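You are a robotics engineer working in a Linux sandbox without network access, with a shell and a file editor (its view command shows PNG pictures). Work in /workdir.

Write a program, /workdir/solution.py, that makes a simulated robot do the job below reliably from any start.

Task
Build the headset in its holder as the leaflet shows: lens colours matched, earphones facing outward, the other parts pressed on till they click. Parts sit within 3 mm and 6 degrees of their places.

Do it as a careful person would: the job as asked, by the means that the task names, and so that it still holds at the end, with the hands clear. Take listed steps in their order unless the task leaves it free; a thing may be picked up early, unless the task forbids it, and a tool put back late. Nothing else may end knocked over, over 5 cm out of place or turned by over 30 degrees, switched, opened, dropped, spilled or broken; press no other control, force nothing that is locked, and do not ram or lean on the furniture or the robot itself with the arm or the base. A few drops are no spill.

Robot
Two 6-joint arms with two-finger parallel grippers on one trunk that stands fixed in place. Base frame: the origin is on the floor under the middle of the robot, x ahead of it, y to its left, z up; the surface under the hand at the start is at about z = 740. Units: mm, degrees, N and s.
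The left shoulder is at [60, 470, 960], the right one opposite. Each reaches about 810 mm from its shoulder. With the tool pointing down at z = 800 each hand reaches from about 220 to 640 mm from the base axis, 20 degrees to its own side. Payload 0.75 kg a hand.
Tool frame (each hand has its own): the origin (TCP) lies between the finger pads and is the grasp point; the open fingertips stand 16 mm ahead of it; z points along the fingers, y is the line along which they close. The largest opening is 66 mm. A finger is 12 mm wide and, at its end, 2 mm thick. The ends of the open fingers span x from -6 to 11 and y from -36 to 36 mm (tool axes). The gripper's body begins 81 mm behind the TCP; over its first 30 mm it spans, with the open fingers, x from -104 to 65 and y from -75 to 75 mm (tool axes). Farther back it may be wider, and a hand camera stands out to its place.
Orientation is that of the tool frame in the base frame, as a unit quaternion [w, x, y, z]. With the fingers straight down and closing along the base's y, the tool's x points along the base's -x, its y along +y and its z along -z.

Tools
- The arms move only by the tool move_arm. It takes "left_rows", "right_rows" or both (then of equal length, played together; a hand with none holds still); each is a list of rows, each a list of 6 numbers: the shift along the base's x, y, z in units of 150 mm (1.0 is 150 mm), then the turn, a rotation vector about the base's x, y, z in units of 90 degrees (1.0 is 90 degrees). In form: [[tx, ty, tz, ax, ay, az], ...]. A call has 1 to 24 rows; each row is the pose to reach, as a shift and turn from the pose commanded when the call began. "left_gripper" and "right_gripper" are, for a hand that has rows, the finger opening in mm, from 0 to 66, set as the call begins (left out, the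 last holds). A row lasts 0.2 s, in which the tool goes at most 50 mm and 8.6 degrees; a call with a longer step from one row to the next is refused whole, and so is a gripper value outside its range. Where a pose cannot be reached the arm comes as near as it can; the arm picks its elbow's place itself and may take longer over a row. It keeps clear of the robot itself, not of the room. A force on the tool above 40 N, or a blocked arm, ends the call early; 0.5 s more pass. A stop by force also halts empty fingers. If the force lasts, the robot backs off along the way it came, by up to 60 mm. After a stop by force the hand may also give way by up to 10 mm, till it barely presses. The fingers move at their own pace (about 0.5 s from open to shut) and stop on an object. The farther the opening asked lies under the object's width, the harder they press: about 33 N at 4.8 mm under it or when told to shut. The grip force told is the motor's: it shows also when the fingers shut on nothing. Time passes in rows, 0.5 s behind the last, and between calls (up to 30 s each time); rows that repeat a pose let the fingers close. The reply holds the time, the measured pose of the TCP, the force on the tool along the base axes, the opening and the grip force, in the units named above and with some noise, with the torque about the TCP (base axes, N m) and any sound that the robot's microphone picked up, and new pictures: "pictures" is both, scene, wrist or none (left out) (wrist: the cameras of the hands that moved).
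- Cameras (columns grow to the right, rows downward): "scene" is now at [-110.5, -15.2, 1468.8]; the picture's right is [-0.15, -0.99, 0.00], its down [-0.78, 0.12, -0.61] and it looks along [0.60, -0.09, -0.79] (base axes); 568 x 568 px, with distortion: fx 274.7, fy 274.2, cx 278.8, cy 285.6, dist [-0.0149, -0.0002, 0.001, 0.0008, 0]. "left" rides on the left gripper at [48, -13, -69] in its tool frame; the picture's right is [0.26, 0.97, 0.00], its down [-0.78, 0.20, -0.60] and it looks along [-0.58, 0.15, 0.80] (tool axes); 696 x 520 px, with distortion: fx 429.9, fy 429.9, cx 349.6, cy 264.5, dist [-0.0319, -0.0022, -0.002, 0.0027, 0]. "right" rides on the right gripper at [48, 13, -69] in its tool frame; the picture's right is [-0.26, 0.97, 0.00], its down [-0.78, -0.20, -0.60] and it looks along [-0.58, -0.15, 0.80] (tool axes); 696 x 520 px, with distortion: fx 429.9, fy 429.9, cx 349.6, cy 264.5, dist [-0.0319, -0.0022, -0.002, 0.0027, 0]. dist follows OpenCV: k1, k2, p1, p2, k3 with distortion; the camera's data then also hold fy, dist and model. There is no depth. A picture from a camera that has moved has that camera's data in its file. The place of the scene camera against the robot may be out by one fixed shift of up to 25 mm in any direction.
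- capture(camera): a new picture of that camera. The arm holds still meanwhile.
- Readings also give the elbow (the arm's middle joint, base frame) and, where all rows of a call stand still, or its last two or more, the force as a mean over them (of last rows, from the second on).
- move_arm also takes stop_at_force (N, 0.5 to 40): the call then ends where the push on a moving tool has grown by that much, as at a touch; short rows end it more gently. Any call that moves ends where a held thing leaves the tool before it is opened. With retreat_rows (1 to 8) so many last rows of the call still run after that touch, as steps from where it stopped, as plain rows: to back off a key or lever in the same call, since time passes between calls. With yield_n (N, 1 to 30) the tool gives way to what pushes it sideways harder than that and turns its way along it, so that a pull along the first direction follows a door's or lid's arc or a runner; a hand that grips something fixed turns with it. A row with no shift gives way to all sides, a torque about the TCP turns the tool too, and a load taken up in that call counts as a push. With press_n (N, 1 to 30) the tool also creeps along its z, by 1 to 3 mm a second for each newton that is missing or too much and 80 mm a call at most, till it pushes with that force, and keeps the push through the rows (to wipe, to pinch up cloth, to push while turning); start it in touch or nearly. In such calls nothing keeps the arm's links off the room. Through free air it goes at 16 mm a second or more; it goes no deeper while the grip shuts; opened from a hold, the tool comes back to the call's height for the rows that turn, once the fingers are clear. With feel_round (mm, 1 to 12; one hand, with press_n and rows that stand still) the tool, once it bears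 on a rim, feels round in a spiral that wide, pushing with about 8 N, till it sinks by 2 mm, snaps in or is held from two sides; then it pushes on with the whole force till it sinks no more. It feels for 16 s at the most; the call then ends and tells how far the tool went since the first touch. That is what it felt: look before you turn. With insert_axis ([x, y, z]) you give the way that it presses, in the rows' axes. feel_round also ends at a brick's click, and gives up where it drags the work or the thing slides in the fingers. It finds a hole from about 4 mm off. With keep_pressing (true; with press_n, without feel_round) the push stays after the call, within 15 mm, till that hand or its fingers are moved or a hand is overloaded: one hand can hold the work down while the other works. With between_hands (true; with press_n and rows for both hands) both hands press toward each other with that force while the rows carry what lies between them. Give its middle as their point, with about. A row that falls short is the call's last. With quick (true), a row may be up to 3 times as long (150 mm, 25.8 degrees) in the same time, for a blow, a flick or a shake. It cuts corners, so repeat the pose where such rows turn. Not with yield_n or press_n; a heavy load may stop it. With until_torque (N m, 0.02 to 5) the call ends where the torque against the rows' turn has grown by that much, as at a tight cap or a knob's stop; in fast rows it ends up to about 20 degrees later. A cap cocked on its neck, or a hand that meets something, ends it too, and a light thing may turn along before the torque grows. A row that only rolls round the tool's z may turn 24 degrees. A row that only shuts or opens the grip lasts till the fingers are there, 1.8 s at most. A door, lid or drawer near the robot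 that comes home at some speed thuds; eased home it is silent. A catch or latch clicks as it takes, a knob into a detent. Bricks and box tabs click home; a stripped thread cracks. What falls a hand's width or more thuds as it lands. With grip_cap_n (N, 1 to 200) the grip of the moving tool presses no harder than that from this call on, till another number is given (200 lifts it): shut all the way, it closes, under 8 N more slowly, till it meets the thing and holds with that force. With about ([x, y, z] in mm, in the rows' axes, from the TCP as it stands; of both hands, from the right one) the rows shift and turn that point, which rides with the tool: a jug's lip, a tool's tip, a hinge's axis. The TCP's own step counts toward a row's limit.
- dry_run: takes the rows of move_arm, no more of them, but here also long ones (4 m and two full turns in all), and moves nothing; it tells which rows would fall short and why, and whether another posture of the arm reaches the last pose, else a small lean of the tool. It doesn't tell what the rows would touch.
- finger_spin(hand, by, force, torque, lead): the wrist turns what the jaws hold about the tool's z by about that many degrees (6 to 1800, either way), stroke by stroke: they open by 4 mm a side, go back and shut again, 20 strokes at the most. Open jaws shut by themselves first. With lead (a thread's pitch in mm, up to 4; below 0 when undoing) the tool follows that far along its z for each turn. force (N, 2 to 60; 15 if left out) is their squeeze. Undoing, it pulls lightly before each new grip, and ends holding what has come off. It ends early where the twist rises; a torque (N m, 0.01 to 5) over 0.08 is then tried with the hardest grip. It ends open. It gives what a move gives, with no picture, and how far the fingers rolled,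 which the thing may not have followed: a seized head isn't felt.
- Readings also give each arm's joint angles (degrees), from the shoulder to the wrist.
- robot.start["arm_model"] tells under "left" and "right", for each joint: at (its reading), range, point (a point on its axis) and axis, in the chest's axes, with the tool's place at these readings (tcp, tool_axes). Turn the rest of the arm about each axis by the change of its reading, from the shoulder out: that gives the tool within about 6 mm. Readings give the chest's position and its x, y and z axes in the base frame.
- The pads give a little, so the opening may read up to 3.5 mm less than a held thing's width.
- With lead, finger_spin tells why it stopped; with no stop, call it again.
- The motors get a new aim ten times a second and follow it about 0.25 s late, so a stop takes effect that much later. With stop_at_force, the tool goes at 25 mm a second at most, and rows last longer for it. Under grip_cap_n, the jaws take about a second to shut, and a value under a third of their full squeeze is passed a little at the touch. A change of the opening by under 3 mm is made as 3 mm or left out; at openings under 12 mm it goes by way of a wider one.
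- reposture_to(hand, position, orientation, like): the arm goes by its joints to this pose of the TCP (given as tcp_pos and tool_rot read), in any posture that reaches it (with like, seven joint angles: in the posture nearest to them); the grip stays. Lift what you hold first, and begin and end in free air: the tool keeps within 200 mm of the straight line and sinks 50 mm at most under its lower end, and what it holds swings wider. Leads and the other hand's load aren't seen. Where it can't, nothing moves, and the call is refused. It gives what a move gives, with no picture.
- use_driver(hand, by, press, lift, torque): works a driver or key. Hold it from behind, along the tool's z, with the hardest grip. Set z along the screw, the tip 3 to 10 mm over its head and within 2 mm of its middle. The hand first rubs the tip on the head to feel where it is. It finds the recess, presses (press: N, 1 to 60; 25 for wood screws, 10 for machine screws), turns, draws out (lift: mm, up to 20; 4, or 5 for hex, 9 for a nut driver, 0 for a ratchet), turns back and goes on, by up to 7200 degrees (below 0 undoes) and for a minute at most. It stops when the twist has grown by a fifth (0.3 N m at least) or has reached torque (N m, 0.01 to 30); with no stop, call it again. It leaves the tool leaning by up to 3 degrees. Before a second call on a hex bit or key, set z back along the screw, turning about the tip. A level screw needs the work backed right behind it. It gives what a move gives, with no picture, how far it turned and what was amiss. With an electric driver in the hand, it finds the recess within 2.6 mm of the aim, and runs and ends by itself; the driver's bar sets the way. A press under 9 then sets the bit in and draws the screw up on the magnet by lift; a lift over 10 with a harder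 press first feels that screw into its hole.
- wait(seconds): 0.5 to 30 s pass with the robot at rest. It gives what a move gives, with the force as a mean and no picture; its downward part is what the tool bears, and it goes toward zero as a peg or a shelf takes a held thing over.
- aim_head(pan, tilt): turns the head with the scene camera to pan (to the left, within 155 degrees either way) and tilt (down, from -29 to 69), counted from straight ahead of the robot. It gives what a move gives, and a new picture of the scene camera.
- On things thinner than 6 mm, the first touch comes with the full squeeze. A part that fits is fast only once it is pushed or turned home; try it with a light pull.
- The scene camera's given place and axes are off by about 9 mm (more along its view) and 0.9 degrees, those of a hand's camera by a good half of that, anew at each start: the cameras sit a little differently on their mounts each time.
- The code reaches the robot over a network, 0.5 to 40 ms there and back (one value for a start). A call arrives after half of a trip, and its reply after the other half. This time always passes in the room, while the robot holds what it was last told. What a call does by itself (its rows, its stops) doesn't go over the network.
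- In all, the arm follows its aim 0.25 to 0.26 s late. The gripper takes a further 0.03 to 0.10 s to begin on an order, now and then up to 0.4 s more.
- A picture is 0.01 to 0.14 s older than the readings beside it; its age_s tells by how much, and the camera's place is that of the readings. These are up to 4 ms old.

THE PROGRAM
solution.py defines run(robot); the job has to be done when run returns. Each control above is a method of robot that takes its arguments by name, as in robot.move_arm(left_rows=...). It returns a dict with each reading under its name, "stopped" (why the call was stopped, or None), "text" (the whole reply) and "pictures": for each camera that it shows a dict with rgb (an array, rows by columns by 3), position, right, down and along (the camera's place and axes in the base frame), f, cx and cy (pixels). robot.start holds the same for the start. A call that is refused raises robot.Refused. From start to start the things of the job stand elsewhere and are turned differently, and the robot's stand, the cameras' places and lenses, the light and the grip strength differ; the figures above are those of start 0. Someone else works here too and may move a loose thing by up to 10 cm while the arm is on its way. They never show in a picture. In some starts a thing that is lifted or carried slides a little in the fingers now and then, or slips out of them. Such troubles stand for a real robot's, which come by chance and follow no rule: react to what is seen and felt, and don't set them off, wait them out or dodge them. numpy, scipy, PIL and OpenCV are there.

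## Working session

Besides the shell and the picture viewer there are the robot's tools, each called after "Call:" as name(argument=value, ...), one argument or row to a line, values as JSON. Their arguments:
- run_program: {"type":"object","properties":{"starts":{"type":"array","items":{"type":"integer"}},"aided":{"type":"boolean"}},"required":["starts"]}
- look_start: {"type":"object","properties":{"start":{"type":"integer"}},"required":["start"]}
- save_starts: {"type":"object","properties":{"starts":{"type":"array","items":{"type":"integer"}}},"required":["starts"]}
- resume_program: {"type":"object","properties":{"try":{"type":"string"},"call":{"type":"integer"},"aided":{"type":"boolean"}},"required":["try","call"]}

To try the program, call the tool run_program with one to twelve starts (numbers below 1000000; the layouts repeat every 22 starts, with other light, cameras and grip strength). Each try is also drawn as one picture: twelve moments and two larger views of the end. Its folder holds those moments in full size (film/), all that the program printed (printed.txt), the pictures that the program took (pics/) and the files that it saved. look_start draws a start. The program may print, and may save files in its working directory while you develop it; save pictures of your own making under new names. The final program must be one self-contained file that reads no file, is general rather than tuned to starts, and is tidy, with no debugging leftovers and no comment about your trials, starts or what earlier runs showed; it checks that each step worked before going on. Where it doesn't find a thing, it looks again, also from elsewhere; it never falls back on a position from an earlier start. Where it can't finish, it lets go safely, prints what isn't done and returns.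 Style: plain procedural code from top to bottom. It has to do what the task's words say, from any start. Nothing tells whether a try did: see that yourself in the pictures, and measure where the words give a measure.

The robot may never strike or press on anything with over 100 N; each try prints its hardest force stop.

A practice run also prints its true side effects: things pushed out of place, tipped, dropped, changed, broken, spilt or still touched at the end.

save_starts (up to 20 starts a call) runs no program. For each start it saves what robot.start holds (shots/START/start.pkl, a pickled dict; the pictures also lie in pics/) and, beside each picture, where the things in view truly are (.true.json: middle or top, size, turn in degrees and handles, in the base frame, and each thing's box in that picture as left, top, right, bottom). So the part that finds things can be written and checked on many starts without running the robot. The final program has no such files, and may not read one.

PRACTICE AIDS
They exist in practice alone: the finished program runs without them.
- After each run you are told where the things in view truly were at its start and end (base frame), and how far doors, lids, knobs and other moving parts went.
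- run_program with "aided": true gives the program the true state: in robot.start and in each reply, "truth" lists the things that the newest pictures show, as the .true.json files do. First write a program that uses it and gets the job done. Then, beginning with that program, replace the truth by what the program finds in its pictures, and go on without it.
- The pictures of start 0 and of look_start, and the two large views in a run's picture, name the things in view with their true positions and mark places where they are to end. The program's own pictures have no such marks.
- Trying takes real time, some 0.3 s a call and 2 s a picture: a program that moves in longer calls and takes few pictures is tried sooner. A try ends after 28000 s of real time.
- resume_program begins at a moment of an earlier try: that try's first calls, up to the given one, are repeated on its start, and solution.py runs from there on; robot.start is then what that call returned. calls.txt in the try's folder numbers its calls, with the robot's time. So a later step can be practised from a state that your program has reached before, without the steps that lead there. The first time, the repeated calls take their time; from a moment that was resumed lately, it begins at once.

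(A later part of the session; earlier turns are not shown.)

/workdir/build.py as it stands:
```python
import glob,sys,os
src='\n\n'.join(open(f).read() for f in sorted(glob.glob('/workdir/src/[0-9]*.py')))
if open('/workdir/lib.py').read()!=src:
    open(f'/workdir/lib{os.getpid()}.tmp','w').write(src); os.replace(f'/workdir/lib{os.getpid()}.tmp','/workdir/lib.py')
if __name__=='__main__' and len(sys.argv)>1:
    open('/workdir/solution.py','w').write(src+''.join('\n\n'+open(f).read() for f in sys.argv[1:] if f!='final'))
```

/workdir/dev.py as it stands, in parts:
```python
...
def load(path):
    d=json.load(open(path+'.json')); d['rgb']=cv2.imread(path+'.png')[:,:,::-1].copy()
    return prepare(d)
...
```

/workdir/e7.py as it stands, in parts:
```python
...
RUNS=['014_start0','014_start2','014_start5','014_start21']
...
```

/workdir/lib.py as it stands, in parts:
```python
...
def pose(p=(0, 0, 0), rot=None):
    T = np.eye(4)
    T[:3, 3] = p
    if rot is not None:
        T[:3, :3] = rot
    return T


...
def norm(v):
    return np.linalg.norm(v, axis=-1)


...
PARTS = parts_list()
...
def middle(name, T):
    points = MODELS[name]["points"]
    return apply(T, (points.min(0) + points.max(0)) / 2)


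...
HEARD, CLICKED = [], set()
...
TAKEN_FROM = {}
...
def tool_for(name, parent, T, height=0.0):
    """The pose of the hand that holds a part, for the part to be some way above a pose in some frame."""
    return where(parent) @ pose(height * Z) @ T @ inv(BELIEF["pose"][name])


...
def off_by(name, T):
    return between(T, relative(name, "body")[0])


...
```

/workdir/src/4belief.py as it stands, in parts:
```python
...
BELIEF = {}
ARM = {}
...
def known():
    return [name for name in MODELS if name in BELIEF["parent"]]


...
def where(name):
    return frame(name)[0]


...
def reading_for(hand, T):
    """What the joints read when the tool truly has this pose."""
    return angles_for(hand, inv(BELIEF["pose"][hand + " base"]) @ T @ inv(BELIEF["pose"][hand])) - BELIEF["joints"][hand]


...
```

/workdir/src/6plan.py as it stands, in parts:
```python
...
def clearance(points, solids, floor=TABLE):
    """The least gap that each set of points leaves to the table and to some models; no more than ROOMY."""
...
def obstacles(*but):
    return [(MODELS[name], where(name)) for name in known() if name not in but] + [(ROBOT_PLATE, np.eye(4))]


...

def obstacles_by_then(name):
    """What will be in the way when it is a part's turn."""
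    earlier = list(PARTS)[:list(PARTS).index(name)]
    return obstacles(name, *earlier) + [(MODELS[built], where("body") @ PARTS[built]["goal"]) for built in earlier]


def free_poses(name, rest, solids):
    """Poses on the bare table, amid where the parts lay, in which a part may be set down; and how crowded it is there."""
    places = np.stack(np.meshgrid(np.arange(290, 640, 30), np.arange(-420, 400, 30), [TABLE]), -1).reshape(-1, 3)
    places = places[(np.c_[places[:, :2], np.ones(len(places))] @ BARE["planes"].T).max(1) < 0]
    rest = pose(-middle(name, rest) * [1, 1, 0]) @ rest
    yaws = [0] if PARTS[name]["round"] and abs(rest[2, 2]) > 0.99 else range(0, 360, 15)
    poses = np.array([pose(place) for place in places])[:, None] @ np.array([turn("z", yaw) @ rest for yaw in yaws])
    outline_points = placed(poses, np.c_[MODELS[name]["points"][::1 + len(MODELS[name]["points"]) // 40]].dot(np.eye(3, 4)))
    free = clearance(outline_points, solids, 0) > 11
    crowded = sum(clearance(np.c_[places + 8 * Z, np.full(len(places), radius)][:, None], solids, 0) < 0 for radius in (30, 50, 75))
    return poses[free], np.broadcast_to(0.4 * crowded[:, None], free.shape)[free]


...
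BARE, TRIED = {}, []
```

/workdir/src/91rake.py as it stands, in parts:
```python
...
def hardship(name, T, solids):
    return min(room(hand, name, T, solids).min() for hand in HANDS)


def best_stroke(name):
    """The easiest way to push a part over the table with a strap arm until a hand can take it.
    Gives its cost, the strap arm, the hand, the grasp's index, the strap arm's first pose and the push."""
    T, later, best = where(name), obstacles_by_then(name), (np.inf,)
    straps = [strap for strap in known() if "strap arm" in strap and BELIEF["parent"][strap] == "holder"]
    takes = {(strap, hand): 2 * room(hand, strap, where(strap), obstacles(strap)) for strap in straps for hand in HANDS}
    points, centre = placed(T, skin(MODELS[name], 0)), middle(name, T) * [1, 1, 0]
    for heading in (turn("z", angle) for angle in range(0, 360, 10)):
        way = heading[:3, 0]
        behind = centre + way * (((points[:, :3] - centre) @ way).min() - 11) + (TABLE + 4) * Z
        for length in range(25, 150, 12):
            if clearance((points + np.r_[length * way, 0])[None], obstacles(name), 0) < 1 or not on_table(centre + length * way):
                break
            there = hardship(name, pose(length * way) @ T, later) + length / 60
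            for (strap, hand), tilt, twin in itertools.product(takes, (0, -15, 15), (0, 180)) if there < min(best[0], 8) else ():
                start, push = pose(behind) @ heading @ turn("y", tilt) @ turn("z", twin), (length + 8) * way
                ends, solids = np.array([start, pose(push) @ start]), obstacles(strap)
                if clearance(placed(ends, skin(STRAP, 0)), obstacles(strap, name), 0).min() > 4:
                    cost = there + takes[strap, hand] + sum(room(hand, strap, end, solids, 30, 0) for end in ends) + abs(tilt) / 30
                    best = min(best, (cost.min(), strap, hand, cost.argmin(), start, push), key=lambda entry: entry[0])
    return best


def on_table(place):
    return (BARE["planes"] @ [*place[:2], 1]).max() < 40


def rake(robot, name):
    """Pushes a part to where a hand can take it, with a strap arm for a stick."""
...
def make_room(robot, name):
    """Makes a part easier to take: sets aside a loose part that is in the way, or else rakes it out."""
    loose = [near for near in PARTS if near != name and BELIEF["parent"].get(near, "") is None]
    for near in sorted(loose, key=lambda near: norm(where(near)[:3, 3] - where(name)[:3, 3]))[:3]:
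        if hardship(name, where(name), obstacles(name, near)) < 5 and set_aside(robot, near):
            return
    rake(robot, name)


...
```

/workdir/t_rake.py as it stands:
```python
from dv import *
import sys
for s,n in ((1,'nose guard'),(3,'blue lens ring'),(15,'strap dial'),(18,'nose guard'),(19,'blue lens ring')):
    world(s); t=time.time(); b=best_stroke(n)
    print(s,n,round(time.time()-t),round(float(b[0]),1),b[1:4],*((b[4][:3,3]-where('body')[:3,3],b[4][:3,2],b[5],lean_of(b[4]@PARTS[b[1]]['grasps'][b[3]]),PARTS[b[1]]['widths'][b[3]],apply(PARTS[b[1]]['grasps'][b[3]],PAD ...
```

```bash
cd /workdir && export OMP_NUM_THREADS=1 && python3 - <<'E'
p='src/91rake.py'; s=open(p).read()
s=s.replace('''    T, later, best = where(name), obstacles_by_then(name), (np.inf,)
''','''    T, later, cleared, best = where(name), obstacles_by_then(name), obstacles_by_then(name, *loose_parts()), (np.inf,)
''')
s=s.replace('''            if clearance((points + np.r_[length * way, 0])[None], obstacles(name), 0) < 1 or not on_table(centre + length * way):
                break
            there = hardship(name, pose(length * way) @ T, later) + length / 60
''','''            if clearance((points + np.r_[length * way, 0])[None], obstacles(name), 0) < 1 or not on_table(centre + length * way, 90):
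                break
            there = hardship(name, pose(length * way) @ T, cleared) + length / 60
            if there < min(best[0], 8):
                there = min(there + 4, hardship(name, pose(length * way) @ T, later) + length / 60)
''').replace("if there < min(best[0], 8) else ():","if there < min(best[0], 12) else ():")
s=s.replace('''def on_table(place):
    return (BARE["planes"] @ [*place[:2], 1]).max() < 40


''','')
s=s.replace('''    loose = [near for near in PARTS if near != name and BELIEF["parent"].get(near, "") is None]
    for near in sorted(loose, key=lambda near: norm(where(near)[:3, 3] - where(name)[:3, 3]))[:3]:
''','''    for near in sorted(loose_parts(), key=lambda near: norm(where(near)[:3, 3] - where(name)[:3, 3]))[1:5]:
''')
s=s.replace('''def best_stroke''','''def loose_parts():
    return [name for name in known() if name in PARTS and BELIEF["parent"][name] is None]


def best_stroke''')
open(p,'w').write(s)
p='src/6plan.py'; s=open(p).read()
s=s.replace('''def obstacles_by_then(name):''','''def obstacles_by_then(name, *but):''').replace("return obstacles(name, *earlier) +","return obstacles(name, *earlier, *but) +")
s=s.replace('''    places = places[(np.c_[places[:, :2], np.ones(len(places))] @ BARE["planes"].T).max(1) < 0]
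''','''    places = places[on_table(places, 0)]
''')
s=s.replace('''def free_poses''','''def on_table(places, margin):
    """Whether places lie amid where the parts lay at first, or no more than some margin outside."""
    return (places[..., :2] @ BARE["planes"][:, :2].T + BARE["planes"][:, 2]).max(-1) < margin


def free_poses''')
open(p,'w').write(s)
E
sed -i "s/for s,n in (.*/for s,n in ((19,'blue lens ring'),(3,'blue lens ring')):/" t_rake.py; python3 t_rake.py
cat > dbg.py <<'E'
# ---- development only
import pickle,time,os,traceback
np.set_printoptions(precision=2,suppress=True,linewidth=200)
LOG=[]; NOTE=[]
class Spy:
    def __init__(s,r): s.r=r; s.start=r.start; s.Refused=r.Refused; s.n=0; s.last=r.start; s.clock=r.start['clock']; s.keep('start',{},r.start)
    def keep(s,k,a,rep):
        LOG.append(('call',s.n,k,a,{x:(v if x!='pictures' else {c:{y:w for y,w in p.items() if y!='rgb'} for c,p in v.items()}) for x,v in rep.items()},{h:ARM[h].get('aim') for h in ARM}))
    def __getattr__(s,k):
        def f(**a):
            s.n+=1; rep=getattr(s.r,k)(**a); s.keep(k,a,rep); s.last=rep; s.clock=rep.get('clock',s.clock)
            if rep.get('heard') or rep.get('stopped'): note('  !',k,rep.get('heard',''),rep.get('stopped') or '')
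            return rep
        return f
SPY=[None]
def note(*a):
    NOTE.append(f"[{SPY[0].n} {SPY[0].clock:.0f}] "+' '.join(str(x) for x in a))
    if a[0]!='obs': open('notes.txt','w').write('\n'.join(NOTE)+'\n')
def small():
    B=copy.deepcopy(BELIEF); B['cov']=B['cov'].astype(np.float32); return B,copy.deepcopy(ARM)
_observe=observe
def observe(view,camera,names):
    st=small(); f=_observe(view,camera,names)
    LOG.append(('observe',SPY[0].n,camera,names,st,f)); note('obs',camera,{k[:14]:round(v,2) for k,v in f.items()}); return f
def finish():
    pickle.dump(LOG,open('log.pkl','wb')); open('notes.txt','w').write('\n'.join(NOTE)+'\n')
def wrap(fn):
    def run(robot):
        SPY[0]=Spy(robot)
        try: fn(SPY[0])
        except Exception: note(traceback.format_exc()); print(traceback.format_exc()[-600:])
        note('END',len(CLICKED)); finish()
    return run
def mark(tag): LOG.append(('mark',SPY[0].n,tag,small(),dict(BARE),copy.deepcopy((CLICKED,TAKEN_FROM)))); note('MARK',tag)
def resume(robot):
    """load the mark whose call fits robot.start best"""
    import glob
    def sig(r):
        return np.r_[r['left_tcp_pos'],r['right_tcp_pos'],r['clock']*.02]
    best=None
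    for run in open('/workdir/RUNS').read().split():
        L=pickle.load(open(f'/workdir/runs/{run}/log.pkl','rb')); last=None
        for e in L:
            if e[0]=='call' and 'left_tcp_pos' in e[4]: last=e[4]
            if e[0]=='mark':
                d=norm(sig(last)-sig(robot.start))
                if best is None or d<=best[0]: best=(d,run,e)
    d,run,e=best; B,A=copy.deepcopy(e[3]); B['cov']=B['cov'].astype(float); BELIEF.update(B); ARM.update(A); BARE.update(e[4])
    if len(e)>5: CLICKED.update(e[5][0]); TAKEN_FROM.update(e[5][1])
    else: CLICKED.update(n for n in PARTS if BELIEF['parent'].get(n)=='body')
    note('resumed',run,e[1],e[2],round(d,2)); return e[2]
def trz(name):
    ts=[t for t in (SPY[0].last.get('truth') or []) if t['name'] in name]
    if name in BELIEF['parent'] and len(ts)>1: c=middle(name,where(name)); ts=[min(ts,key=lambda t:norm(c-t['centre']))]
    return ' '.join(f"<{t['centre'][0]:.0f},{t['centre'][1]:.0f},{t['centre'][2]:.0f} y{t['yaw']:.0f} t{t['tilt']} f{t['foot_top_z'][0]:.0f}>" for t in ts)
CUR={}
def state(n):
    if n not in BELIEF['parent']: return 'unknown '+trz(n)
    o=off_by(n,CUR['T']).round(1) if CUR.get('name')==n and 'T' in CUR and BELIEF['parent'][n] else middle(n,where(n)).round(0)
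    return f"{o} {trz(n)} {trz('headset body')}"
def spy(fn,pre=None,post=None):
    def g(*a,**k):
        if pre: pre(*a,**k)
        r=fn(*a,**k)
        if post: post(r,*a,**k)
        return r
    return g
def _ins(robot,name,hand,T): CUR.update(name=name,T=T); note('INSERT',name,hand,'lean',int(np.degrees(np.arccos(-tool_for(name,'body',T)[2,2]))),reading_for(hand,tool_for(name,'body',T)).round())
insert=spy(insert,_ins)
bear=spy(bear,None,lambda r,robot,name,hand,tools,forces,point:note('  bear',hand[0],round(-forces[-1][2]),np.round(ARM[hand]['force']),state(name)))
catch=spy(catch,lambda robot,name,hand,T,way:note(' catch',way.round(1)))
check_grip=spy(check_grip,None,lambda r,robot,name,hand:note(' grip',round(r,2),ARM[hand]['width'],state(name)))
let_go=spy(let_go,None,lambda r,robot,name,hand,parent:note(' let go',state(name)))
def _take(robot,name,hand,i): CUR.clear(); note('TAKE',name,hand,i,'lean',int(np.degrees(np.arccos(-(where(name)@PARTS[name]['grasps'][i])[2,2]))))
take=spy(take,_take)
press_with_fingertips=spy(press_with_fingertips,lambda robot,name:note('POKE',name))
next_move=spy(next_move,None,lambda r,name,early=False:note('PLAN',name,round(float(r[0]),2),r[1],r[2],r[3],r[4][:3,3].round(0),'early'*early))
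best_stroke=spy(best_stroke,None,lambda r,name:note('STROKE',name,r[:4],r[5:] ))
find_again=spy(find_again,lambda robot,name:(CUR.clear(),note('FIND',name,state(name))),lambda r,robot,name:note(' found',state(name),'tilt',int(np.degrees(np.arccos(min(1,where(name)[2,2]))))))
put_back=spy(put_back,lambda robot,name,hand:note('PUT BACK',name))
build_in=spy(build_in,lambda robot,name:mark('build '+name) if not(BELIEF['parent'][name]=='body' and (name in CLICKED or 'ear' in name)) else 0)
class Trouble(Exception):
    def __init__(s,m): super().__init__(m); note('TROUBLE',m)
_begin,_survey,_keep=begin_belief,survey,keep_within_reach
def begin_belief(start):
    if start['clock']<=1: _begin(start)
def survey(robot):
    if robot.start['clock']>1:
        CUR['resumed']=RES[0]=resume(robot)
    else:
        _survey(robot); note('missing',[n for n in PARTS if n not in known()]); mark('surveyed')
RES=['surveyed']
def keep_within_reach(robot,name):
    if RES[0]=='surveyed': _keep(robot,name)
run=wrap(run)
E
echo 015_start0 > RUNS; python3 build.py dbg.py && python3 -c "import solution"; cat runs/015_start0/calls.txt | sed -n '1,3p;$p' | cut -c1-150; wc -l runs/015_start0/calls.txt
```

```text
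19 blue lens ring 26 8.4 ('left strap arm', 'right', np.int64(78)) [93.01 42.42  4.  ] [0. 0. 1.] [ 52.5  -90.93   0.  ] 45 6.0 [ 0.  0. 70.] [ 46.  63.  42. -21.  33.  30.]
3 blue lens ring 32 6.1 ('left strap arm', 'right', np.int64(17)) [106.37  55.96   4.  ] [0. 0. 1.] [ 27.7  -76.12   0.  ] 37 6.0 [ 0.  0. 70.] [  45.   64.   37.  -21.   46. -145.]
1 3.6 s move_arm
2 5.3 s move_arm
3 6.4 s aim_head
338 541.1 s capture
338 runs/015_start0/calls.txt
```

```bash
cd /workdir && ls && wc -l src/*.py dbg.py && cat RUNS && ls runs | tail -20
```

```text
RUNS
an1.py
an2.py
an3.py
an4.py
an5.py
an6.py
an7.py
an8.py
an9.py
arm1.pkl
arm_data.py
arm_fit.py
arm_fit2.py
ba.py
body.pkl
build.py
core.py
crop.py
dbg.py
dev.py
dv.py
e1.py
e2.py
e3.py
e4.py
e5.py
e6.py
e7.py
finger.pkl
fit_body.py
fit_finger.py
fit_parts.py
hyst.py
lay.py
lib.py
lib0.py
mont.py
ov.py
parts.pkl
pics
plot.py
pm.py
refit.py
rf_c2.py
rf_cushion.py
runs
shots
solution.py
src
src_v1
start0
stiff.py
t_col.py
t_det.py
t_dry.py
t_f2.py
t_f3.py
t_feat.py
t_find.py
t_hand.py
t_hard.py
t_hard2.py
t_leaf.py
t_obs.py
t_plan.py
t_poke.py
t_rake.py
t_rake2.py
t_sum.py
t_yaw.py
v
  261 src/1core.py
  141 src/2models.py
   63 src/3arm.py
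  225 src/4belief.py
  158 src/5find.py
  216 src/6plan.py
  148 src/7move.py
   89 src/80survey.py
   73 src/81take.py
  169 src/90fit.py
   70 src/91rake.py
   86 src/92run.py
   95 dbg.py
 1794 total
015_start0
007_start8
008_start0
008_start1
008_start18
008_start2
008_start3
008_start8
009_start0
009_start2
010_start0
010_start21
010_start5
011_start0
012_start0
013_start0
014_start0
014_start2
014_start21
014_start5
015_start0
```

```bash
cd /workdir && cat src/1core.py src/2models.py
```

```text
import copy
import functools
import itertools

import cv2
import numpy as np
from scipy.spatial import ConvexHull, cKDTree
from scipy.spatial.transform import Rotation

# ---------------------------------------------------------------- poses


def pose(p=(0, 0, 0), rot=None):
    T = np.eye(4)
    T[:3, 3] = p
    if rot is not None:
        T[:3, :3] = rot
    return T


def turn(axis, degrees):
    """A pose that only turns about x, y or z."""
    i, j = {"x": (1, 2), "y": (2, 0), "z": (0, 1)}[axis]
    c, s = np.cos(np.radians(degrees)), np.sin(np.radians(degrees))
    T = np.eye(4)
    T[i, i], T[i, j], T[j, i], T[j, j] = c, -s, s, c
    return T


def inv(T):
    return pose(-T[:3, :3].T @ T[:3, 3], T[:3, :3].T)


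def apply(T, points):
    return np.asarray(points, float) @ T[:3, :3].T + T[:3, 3]


def nudged(T, d):
    """T shifted by d[:3] (mm) and turned about its own origin by the rotation vector d[3:] (degrees)."""
    return pose(T[:3, 3] + d[:3], cv2.Rodrigues(np.radians(np.asarray(d[3:], float)))[0] @ T[:3, :3])


def between(A, B):
    """The nudge that takes pose A to pose B."""
    return np.r_[B[:3, 3] - A[:3, 3], Rotation.from_matrix(B[:3, :3] @ A[:3, :3].T).as_rotvec(degrees=True)]


def norm(v):
    return np.linalg.norm(v, axis=-1)


# ---------------------------------------------------------------- solid models


def box(x0, x1, y0, y1, z0, z1):
    return np.array([(x, y, z) for x in (x0, x1) for y in (y0, y1) for z in (z0, z1)], float)


def slab(half_x, half_y, z0, z1, x=0.0, y=0.0):
    return box(x - half_x, x + half_x, y - half_y, y + half_y, z0, z1)


def drum(*levels, y=0.0, sides=32):
    """Points of a round solid, from (radius, z) levels."""
    a = np.arange(sides) * 2 * np.pi / sides
    return np.array([(r * np.cos(t), y + r * np.sin(t), z) for r, z in levels for t in a])


def rounded(half_x, half_y, radius, *levels):
    """Points of a slab with round corners, from (inset, z) levels."""
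    return np.array([(sx * (half_x - radius + (radius - inset) * np.cos(t)), sy * (half_y - radius + (radius - inset) * np.sin(t)), z)
                     for inset, z in levels for sx in (-1, 1) for sy in (-1, 1) for t in np.radians([0, 22.5, 45, 67.5, 90])])


def hull(points):
    """Planes (outward normal, offset) and edges (two ends, two face normals) of a convex body."""
    h = ConvexHull(points)
    normal = h.equations[:, :3]
    edges = [(*points[np.delete(h.simplices[i], k)], normal[i], normal[j])
             for i in range(len(normal)) for k, j in enumerate(h.neighbors[i]) if j > i and normal[i] @ normal[j] < 0.9999]
    _, first = np.unique(h.equations.round(3) + 0.0, axis=0, return_index=True)
    return h.equations[first], np.array(edges)


def shape(*solids):
    """A model made of (colour, points) or (colour, points, points of a hole through it) convex solids."""
    made, edges = [], []
    for colour, points, *hole in solids:
        planes, own = hull(points)
        edges.append(own)
        made.append({"colour": np.array(colour, float), "points": points, "planes": planes, "hole": None})
        if hole:
            walls, own = hull(hole[0])
            made[-1]["hole"] = walls[norm(walls[:, None] - planes).min(1) > 0.01]
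            edges.append(own)
    return {"solids": made, "edges": np.concatenate(edges), "points": np.vstack([s["points"] for s in made])}


# ---------------------------------------------------------------- pictures


def prepare(picture):
    """A picture freed of distortion, in brightness and two colour-difference channels."""
    K = np.array([[picture["f"], 0, picture["cx"]], [0, picture["fy"], picture["cy"]], [0, 0, 1]])
    height, width = picture["rgb"].shape[:2]
    maps = cv2.initUndistortRectifyMap(K, np.array(picture["dist"], float), None, K, (width, height), cv2.CV_32FC1)
    rgb = cv2.remap(picture["rgb"].astype(np.float32), *maps, cv2.INTER_LINEAR, borderMode=cv2.BORDER_REPLICATE)
    told = pose(picture["position"], Rotation.from_matrix(np.c_[picture["right"], picture["down"], picture["along"]]).as_matrix())
    return {"rgb": rgb, "ycc": cv2.GaussianBlur(rgb @ CHANNELS.T, (0, 0), 0.7), "f": K[[0, 1], [0, 1]], "c": K[:2, 2],
            "size": np.array([width, height]), "told": told}


CHANNELS = np.array([[0.33, 0.34, 0.33], [0.8, 0, -0.8], [-0.6, 1.2, -0.6]], np.float32)
WOOD = np.array([185.0, 155.0, 95.0])


def project(view, points):
    return points[..., :2] / np.maximum(points[..., 2:], 1e-3) * view["f"] + view["c"]


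def rays(view, pixels):
    return np.concatenate([(pixels - view["c"]) / view["f"], np.ones(pixels.shape[:-1] + (1,))], -1)


def sample(image, pixels):
    flat = pixels.reshape(len(pixels), -1, 2).astype(np.float32)
    found = cv2.remap(image, flat, None, cv2.INTER_LINEAR, borderMode=cv2.BORDER_REPLICATE)
    return found.reshape(pixels.shape[:-1] + image.shape[2:])


def crossing(planes, origin, directions):
    """Depths at which rays enter and leave a convex body, and the faces there."""
    along = directions @ planes[:, :3].T
    depth = -(planes[:, :3] @ origin + planes[:, 3]) / np.where(np.abs(along) < 1e-9, 1e-9, along)
    entering, leaving = np.where(along <= -1e-9, depth, -np.inf), np.where(along > -1e-9, depth, np.inf)
    return entering.max(1), leaving.min(1), entering.argmax(1), leaving.argmin(1)


def cast(view, scene, up, pixels):
    """Depth, index in the scene and expected colour at some pixels; the scene lists (model, pose in the camera)."""
    directions = rays(view, pixels)
    depth, owner, colour = np.full(len(pixels), 1e4), np.full(len(pixels), -1), np.tile(WOOD, (len(pixels), 1))
    for index, (model, T) in enumerate(scene):
        origin, own_up = inv(T)[:3, 3], up @ T[:3, :3]
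        near = covered(view, apply(T, model["points"]), pixels, np.arange(len(pixels)))
        for solid in model["solids"] if len(near) else ():
            at = covered(view, apply(T, solid["points"]), pixels, near)
            if not len(at):
                continue
            d = directions[at] @ T[:3, :3]
            enter, leave, face, _ = crossing(solid["planes"], origin, d)
            light = 0.72 + 0.28 * (solid["planes"][face, :3] @ own_up)
            if solid["hole"] is not None:
                hole_in, hole_out, _, face = crossing(solid["hole"], origin, d)
                hollow = (hole_in <= enter) & (enter < hole_out)
                enter = np.where(hollow, hole_out, enter)
                light = np.where(hollow, 0.55 - 0.2 * (solid["hole"][face, :3] @ own_up), light)
            hit = (enter < leave) & (enter > 1) & (enter < depth[at])
            depth[at[hit]], owner[at[hit]], colour[at[hit]] = enter[hit], index, light[hit, None] * solid["colour"]
    return depth, owner, colour


def covered(view, points, pixels, among):
    """Those of the pixels that lie in the box round the picture of some points."""
    if points[:, 2].max() < 1:
        return among[:0]
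    if points[:, 2].min() < 1:
        return among
    corners, p = project(view, points), pixels[among]
    low, high = corners.min(0), corners.max(0)
    return among[(p[:, 0] >= low[0]) & (p[:, 0] <= high[0]) & (p[:, 1] >= low[1]) & (p[:, 1] <= high[1])]


def outline(view, scene, up, wanted, spacing=7.0):
    """Points on the visible edges of the wanted scene members, each with the colour steps expected across it."""
    found = []
    for index in wanted:
        model, T = scene[index]
        a, b, n1, n2 = model["edges"].transpose(1, 0, 2)
        sight = a - inv(T)[:3, 3]
        shown = ((n1 * n2).sum(1) < 0.75) | ((n1 * sight).sum(1) * (n2 * sight).sum(1) < 0)
        a, b = a[shown], b[shown]
        distance = np.maximum(np.minimum(apply(T, a)[:, 2], apply(T, b)[:, 2]), 50)
        ends = np.cumsum(norm(b - a) * view["f"][0] / distance / spacing)
        marks = np.arange(0.5, ends[-1])
        edge = np.searchsorted(ends, marks)
        starts = np.r_[0, ends[:-1]]
        points = a[edge] + (b - a)[edge] * ((marks - starts[edge]) / (ends - starts)[edge])[:, None]
        seen = apply(T, points)
        pixels = project(view, seen)
        step = project(view, seen + ((b - a) / norm(b - a)[:, None])[edge] @ T[:3, :3].T * 0.1) - pixels
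        good = (seen[:, 2] > 15) & (pixels > 8).all(1) & (pixels < view["size"] - 9).all(1) & (norm(step) * seen[:, 2] > 0.03 * view["f"][0])
        normal = step[:, ::-1] * [1, -1] / (norm(step)[:, None] + 1e-9)
        found.append(np.c_[np.full(len(points), index), points, pixels, normal, seen[:, 2]][good])
    found = np.vstack(found)
    found = found[cast(view, scene, up, found[:, 4:6])[0] > found[:, 8] - 0.7]
    across = found[:, None, 4:6] + found[:, None, 6:8] * np.arange(-4.5, 5)[:, None]
    depth, owner, colour = cast(view, scene, up, across.reshape(-1, 2))
    colour = colour.reshape(-1, 10, 3) @ CHANNELS.T
    steps = np.diff(colour, axis=1)
    hidden = ((owner.reshape(-1, 10) != found[:, :1]) & (depth.reshape(-1, 10) < found[:, 8:] - 3)).any(1)
    keep = (norm(steps[:, 4]) > 7) & (norm(steps[:, 4]) > 0.3 * norm(steps).max(1)) & ~hidden
    found, steps, colour = found[keep], steps[keep], colour[keep]
    # Between two colours of like brightness, the light decides which is the darker: there brightness counts for little.
    gain = np.ones((len(found), 3))
    gain[:, 0] = np.clip(np.maximum(np.abs(np.log(colour[:, 5, 0] / colour[:, 4, 0])) / 0.8, 1.5 - norm(steps[:, 4, 1:]) / 30), 0.25, 1)
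    blur = np.exp(-0.5 * ((np.arange(9)[:, None] - np.arange(9)) / 1.15) ** 2) / 2.88
    return {"owner": found[:, 0].astype(int), "points": found[:, 1:4], "pixels": found[:, 4:6], "normal": found[:, 6:8], "gain": gain,
            "steps": np.einsum("jk,nkc->njc", blur, steps) * PROFILE[:, None] * gain[:, None]}


PROFILE = np.exp(-0.5 * (np.arange(-4, 5) / 3.0) ** 2)


def edge_matches(view, edges, reach):
    """For each outline point the three best shifts along its normal (pixels), and how alike the picture is there."""
    tangent = edges["normal"][:, ::-1] * [1, -1]
    line = edges["pixels"][:, None] + edges["normal"][:, None] * np.arange(-reach - 5.5, reach + 6)[:, None]
    colour = sum(sample(view["ycc"], line + tangent[:, None] * k) for k in (-2, 0, 2)) / 3 * edges["gain"][:, None]
    windows = np.lib.stride_tricks.sliding_window_view(np.diff(colour, axis=1), 9, axis=1) * PROFILE
    expected = np.sqrt((edges["steps"] ** 2).sum((1, 2)))[:, None]
    response = np.einsum("nsck,nkc->ns", windows, edges["steps"]) / expected
    alike = response / np.sqrt((windows ** 2).sum((2, 3)) + (0.2 * expected) ** 2 + 2)
    left, middle, right = response[:, :-2], response[:, 1:-1], response[:, 2:]
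    peak = np.where((middle > left) & (middle >= right), np.maximum(alike[:, 1:-1], 0), 0)
    shift = np.arange(-reach, reach + 1) + np.clip(0.5 * (right - left) / np.maximum(2 * middle - left - right, 1e-6), -1, 1)
    best = np.argsort(-peak, axis=1)[:, :3]
    return np.take_along_axis(shift, best, 1), np.take_along_axis(peak, best, 1)


def pull(shifts, alike, predicted, spread):
    """The shift that each point asks for, given the predicted one, and the trust in it."""
    weight = alike ** 3 * np.exp(-0.5 * ((shifts - predicted[:, None]) / spread) ** 2)
    total = weight.sum(1)
    return (weight * shifts).sum(1) / (total + 1e-9), total / (total + 0.12)


def pixel_slopes(view, T, points, normal):
    """Change of each point's place along its normal (pixels) with a nudge of its model's pose in the camera."""
    seen = apply(T, points)
    g = normal * view["f"] / seen[:, 2:]
    g = np.c_[g, -(g * seen[:, :2]).sum(1) / seen[:, 2]]
    return np.c_[g, np.radians(np.cross(seen - T[:3, 3], g))]


def best_shift(view, edges, reach, stride=2):
    """The shift of a whole outline (pixels) at which the picture is most like it, and how alike."""
    if stride not in view:
        smooth = cv2.GaussianBlur(view["ycc"], (0, 0), 0.8 * stride)[::stride, ::stride]
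        slope = np.concatenate([np.gradient(smooth, axis=1), np.gradient(smooth, axis=0)], 2)
        view[stride] = slope / np.sqrt((slope ** 2).sum(2, keepdims=True) + 6.0 ** 2)
    n = int(reach / stride)
    step = edges["steps"][:, 2:7].sum(1)
    step /= np.sqrt((step ** 2).sum(1, keepdims=True) + 12.0 ** 2)
    wanted = np.c_[step * edges["normal"][:, :1], step * edges["normal"][:, 1:]].astype(np.float32)
    corner = np.round(edges["pixels"] / stride).astype(int)
    low, high = corner.min(0), corner.max(0) + 1
    field = np.pad(view[stride], ((n, n + 1), (n, n + 1), (0, 0)))[low[1]:high[1] + 2 * n, low[0]:high[0] + 2 * n]
    score = sum(field[y:y + 2 * n + 1, x:x + 2 * n + 1] @ w for (x, y), w in zip(corner - low, wanted)) / norm(wanted).sum()
    y, x = np.unravel_index(score.argmax(), score.shape)
    return np.array([x - n, y - n], float) * stride, score[y, x]
# ---------------------------------------------------------------- the things (mm, origin under the middle)

TABLE = 740.0
WHITE, GREY, DARK, BLACK = (205, 203, 197), (112, 110, 110), (50, 48, 47), (36, 34, 33)
BLUE, ORANGE, TEAL, FINGER_BLACK = (45, 75, 135), (205, 95, 22), (55, 85, 110), (11, 11, 11)
X, Y, Z = np.eye(3)


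def body_model():
    solids = [(WHITE, rounded(51, 98.1, 12, (0, 8), (0, 43.6), (0.45, 44.65), (1.5, 45.1))),
              (DARK, rounded(45.1, 73, 6.3, (0, 44), (0, 47.6))),
              (WHITE, slab(48.6, 77.2, 45.1, 52.3), slab(46.5, 74.5, 45.1, 52.3)),
              ((80, 80, 82), slab(9.1, 13.15, 47.6, 53.3, x=-34), slab(7.5, 11.5, 47.6, 53.3, x=-34))]
    for side, colour in ((1, BLUE), (-1, ORANGE)):
        solids.append((colour, *(drum((r, 47.6), (r, 54.35), y=32 * side) + 3 * X for r in (23.9, 21.5))))
        solids.append((WHITE, slab(15.25, 6.3, 45.1, 65.1, y=87.1 * side), slab(12.5, 3.5, 45.1, 65.1, y=87.1 * side)))
    return shape(*solids)


def holder_model():
    slots = [(TEAL, slab(7.9, 16.7, 3.3, 20.9, x, -178), slab(3.5, 12.5, 3.3, 20.9, x, -178)) for x in (-80, -20)]
    return shape((TEAL, slab(62, 109, 0, 22.2), slab(51.8, 99.1, 0, 22.2)), (TEAL, slab(62.85, 109.9, 0, 7.1)),
                 (TEAL, slab(50, 22, 0, 3.3, -50, -178)), *slots)


def barrel_model(colour):
    return shape((BLACK, drum((20.9, 0), (20.9, 20))), (colour, drum((21, 7.8), (21, 17.2))),
                 (DARK, drum((18.15, 20), (18.15, 25.3))), ((32, 37, 50), drum((14.6, 24.3), (14.6, 25.4))))


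def ring_model(colour):
    return shape((colour, drum((23.07, 0), (23.07, 10.1)), drum((19.3, 0), (19.3, 10.1))))


def cushion_model(squash=np.eye(4)):
    walls = [(73.8, 5.9, 0, 40), (5.9, 45.9, -67.9, 0), (5.9, 45.9, 67.9, 0), (25.8, 5.9, -48, -40), (25.8, 5.9, 48, -40)]
    pads = [rounded(a, b, 5, (1, 24.8), (0, 27.8), (0, 32.6), (1.3, 35.5), (4.2, 36.8)) + [x, y, 0] for a, b, x, y in walls]
    return shape(*[(BLACK, apply(squash, slab(a, b, 0, 24.8, x, y))) for a, b, x, y in walls], *[((62, 61, 62), apply(squash, pad)) for pad in pads])


def band_model():
    def arc(wide, high, half, angles):
        return np.array([(wide * np.cos(t), y, 19.8 + high * np.sin(t)) for t in np.radians(angles) for y in (-half, half)])

    whole, pad = np.linspace(0, 180, 25), np.linspace(30.5, 149.5, 9)
    return shape(*[(WHITE, slab(6.3, 15.1, 0, 20.7, x), slab(3.5, 12.5, 0, 16, x)) for x in (-87.1, 87.1)],
                 (WHITE, arc(92, 46.1, 14.75, whole), arc(84.3, 39, 14.75, whole)),
                 *[((58, 56, 56), np.vstack([arc(84.3, 39, 19.2, pad[k:k + 2]), arc(76.2, 29.7, 19.2, pad[k:k + 2])])) for k in range(8)],
                 (WHITE, rounded(39, 22.5, 2.5, (2, 58), (0, 60), (0, 75.8), (2, 77.8))), (GREY, drum((4.9, 77.8), (4.9, 85.8), sides=12)))


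def finger_solids():
    wedge = np.array([(x, y, 15.4) for x in (-0.46, 9.53) for y in (-0.34, 0.93)] + [(x, y, -38.8) for x in (-19.6, 20.6) for y in (4.8, 24)])
    knuckle = [(18.8 + 9.4 * np.cos(t), -49.4 + 9.4 * np.sin(t)) for t in np.radians(np.arange(-30, 130, 15))]
    return wedge, np.array([(x, 1.13 - 0.0954 * z + y, z) for x, z in knuckle + [(-15.8, -28), (-24, -50), (-18, -70), (8.3, -70)] for y in (0, 18.65)])


BODY, HOLDER = body_model(), holder_model()
LEAFLET_LEAN = turn("y", 30)
LEAFLET = shape(((215, 212, 196), apply(LEAFLET_LEAN, box(0, 4, -210, 210, 2, 306))))
NOSE = shape((GREY, slab(10.85, 6.6, 0, 11.2)), (GREY, np.vstack([slab(10.85, 6.6, 11.2, 11.3), slab(5.55, 6.15, 23.4, 23.5)])))
STRAP = shape(((170, 168, 165), rounded(2.95, 11.9, 1.4, (0, 0), (0, 126.5), (0.4, 127.5), (1.3, 127.9))), (GREY, slab(5.8, 14.85, 46, 48.85)))
EARPHONE = shape((BLACK, slab(6.15, 15.05, 0, 35.5), slab(3.6, 12.6, 0, 35.5)),
                 (BLACK, rounded(18, 16.9, 9.35, (0, 6.15), (0, 15.5), (2, 17.5))[:, ::-1] + 17.9 * Z))
DIAL = shape((GREY, drum((16.95, 0), (16.95, 12.5), (16.2, 13.25))))
FINGER = finger_solids()
PALM = shape((FINGER_BLACK, box(-22, 28, -75, 75, -111, -72)), (FINGER_BLACK, box(28, 65, -32, 32, -111, -58)),
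             (FINGER_BLACK, box(-104, -22, -23, 23, -135, -92)), (FINGER_BLACK, box(-30, 30, -30, 30, -225, -111)))
FOREARM_MODEL = shape((FINGER_BLACK, box(-30, 30, -35, 35, -300, 25)))
PAD = np.array([4.5, 0, 12.4])


def grasps(*pinches):
    """Tool poses in a part's frame, with widths and costs, from (point, closing axis, width, cost) pinches."""
    poses, rest = [], []
    for point, axis, width, cost in pinches:
        first = np.cross(axis, X if abs(axis[2]) > 0.9 else Z)
        for y in (axis, -axis):
            for angle in np.arange(0, 360, 7.5):
                poses.append(pose(point, np.c_[np.cross(y, first), y, first]) @ turn("y", angle) @ pose(-PAD))
                rest.append((width, cost))
    return np.array(poses), *np.array(rest).T


def round_grasps(width, *heights):
    return grasps(*[(z * Z, turn("z", a)[:3, 0], width, cost) for z, cost in heights for a in range(0, 180, 15)])


def part(model, goal, turns, held_by, depth, mouth, rests, press):
    """goal: its pose on the body; turns: in how many turns it fits there; depth: how far it goes in;
    mouth: the half sizes of its joint along the body's x and y, below zero where it goes over a peg;
    rests: the ways it can lie on the table, the usual one first, each with the risk of setting it down so; press: where to push it home."""
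    flat = [(turn("z", 360 * k / turns) @ held_by[0]).reshape(-1, 16) for k in range(turns)]
    return {"model": model, "goal": goal, "round": turns > 2, "twins": cKDTree(flat[0]).query(flat)[1],
            "grasps": held_by[0], "widths": held_by[1], "costs": held_by[2], "depth": depth,
            "mouth": np.array(mouth, float), "press": np.array(press, float),
            "rests": [(pose(-apply(rest, model["points"])[:, 2].min() * Z) @ rest, risk) for rest, risk in rests]}


def parts_list():
    """The parts in the leaflet's order."""
    upright, on_side, upside_down, quarter, never = np.eye(4), turn("x", 90), turn("x", 180), turn("z", 90), np.inf
    parts = {"nose guard": part(
        NOSE, pose([-34, 0, 48]) @ quarter, 2,
        grasps((13 * Z, Y, 14, 0), *[((0, y, z), X, 22, 0.5) for y in (-1.5, 1.5) for z in (8, 12)],
               *[((0, y, 12), Z, 24, 1.5) for y in (-1.5, 1.5)]),
        6, (7, 11), [(on_side, 2), (upright, 2), (turn("y", 90), never), (turn("y", 113), never)], [(0, 0, 24)])}
    colours = (("blue", BLUE, 32), ("orange", ORANGE, -32))
    for name, colour, y in colours:
        parts[f"{name} lens barrel"] = part(barrel_model(colour), pose([3, y, 48]), 24, round_grasps(42, (15, 0)),
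                                            7, (21, 21), [(upright, 2), (on_side, 8), (upside_down, never)], [(0, 0, 26)])
    for name, colour, y in colours:
        parts[f"{name} lens ring"] = part(ring_model(colour), pose([3, y, 68]), 24, round_grasps(46, (5.5, 0), (7.5, 0.2)),
                                          6, (-18.5, -18.5), [(upright, 2)], [(21, 0, 11)])
    parts["face cushion"] = part(
        cushion_model(), pose([0, 0, 48]) @ turn("z", -90), 1,
        grasps(*[((x, 40, 24), Y, 12, abs(x) / 60) for x in (-30, 0, 30)], *[((x, y, 24), X, 12, 1) for x in (-68, 68) for y in (-12, 12)],
               *[((x, -40, 24), Y, 12, 1.5) for x in (-40, 40)]),
        5, (46, 74), [(upright, 2), (upside_down, never)], [(-68, 0, 38), (68, 0, 38)])
    sides = (("left", 1), ("right", -1))
    for name, side in sides:
        parts[f"{name} strap arm"] = part(
            STRAP, pose([0, 87 * side, 48]) @ quarter, 2,
            grasps(*[(z * Z, axis, width, z / 150 + cost) for z in (70, 90, 112) for axis, width, cost in ((X, 6, 0), (Y, 24, 0.3))]),
            18, (12, 3), [(turn("y", 92.2), 3), (turn("y", 86.3), never)], [(0, 0, 128)])
    for name, side in sides:
        parts[f"{name} earphone"] = part(
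            EARPHONE, pose([0, 87 * side, 97.5]) @ turn("z", 90 * side), 1,
            grasps(((6, 0, 20), X, 24, 0), ((10, 0, 20), Y, 34, 0.3)),
            78.5, (-12, -3), [(upright, 2), (turn("y", 90), 4), (turn("y", -90), 4), (on_side, 4), (turn("x", -90), 4)], [])
    parts["head band"] = part(
        band_model(), pose([0, 0, 160]) @ quarter, 2,
        grasps(*[((0, y, 63.5), Z, 28.5, 0) for y in (-12, 12)], (66 * Z, Y, 45, 0),
               *[((x, y, 12), X, 12.6, 2) for x in (-87, 87) for y in (-3, 3)]),
        16, (-12, -90), [(turn("x", 83), 2), (upright, 2)], [(16, 0, 78)])
    parts["strap dial"] = part(DIAL, pose([0, 0, 238]), 24, round_grasps(34, (6.5, 0), (8.5, 0.2)), 8, (-5, -5), [(upright, 2)], [(0, 0, 14)])
    return parts


PARTS = parts_list()
MODELS = {"body": BODY, "holder": HOLDER, "leaflet": LEAFLET, **{name: p["model"] for name, p in PARTS.items()}}
```

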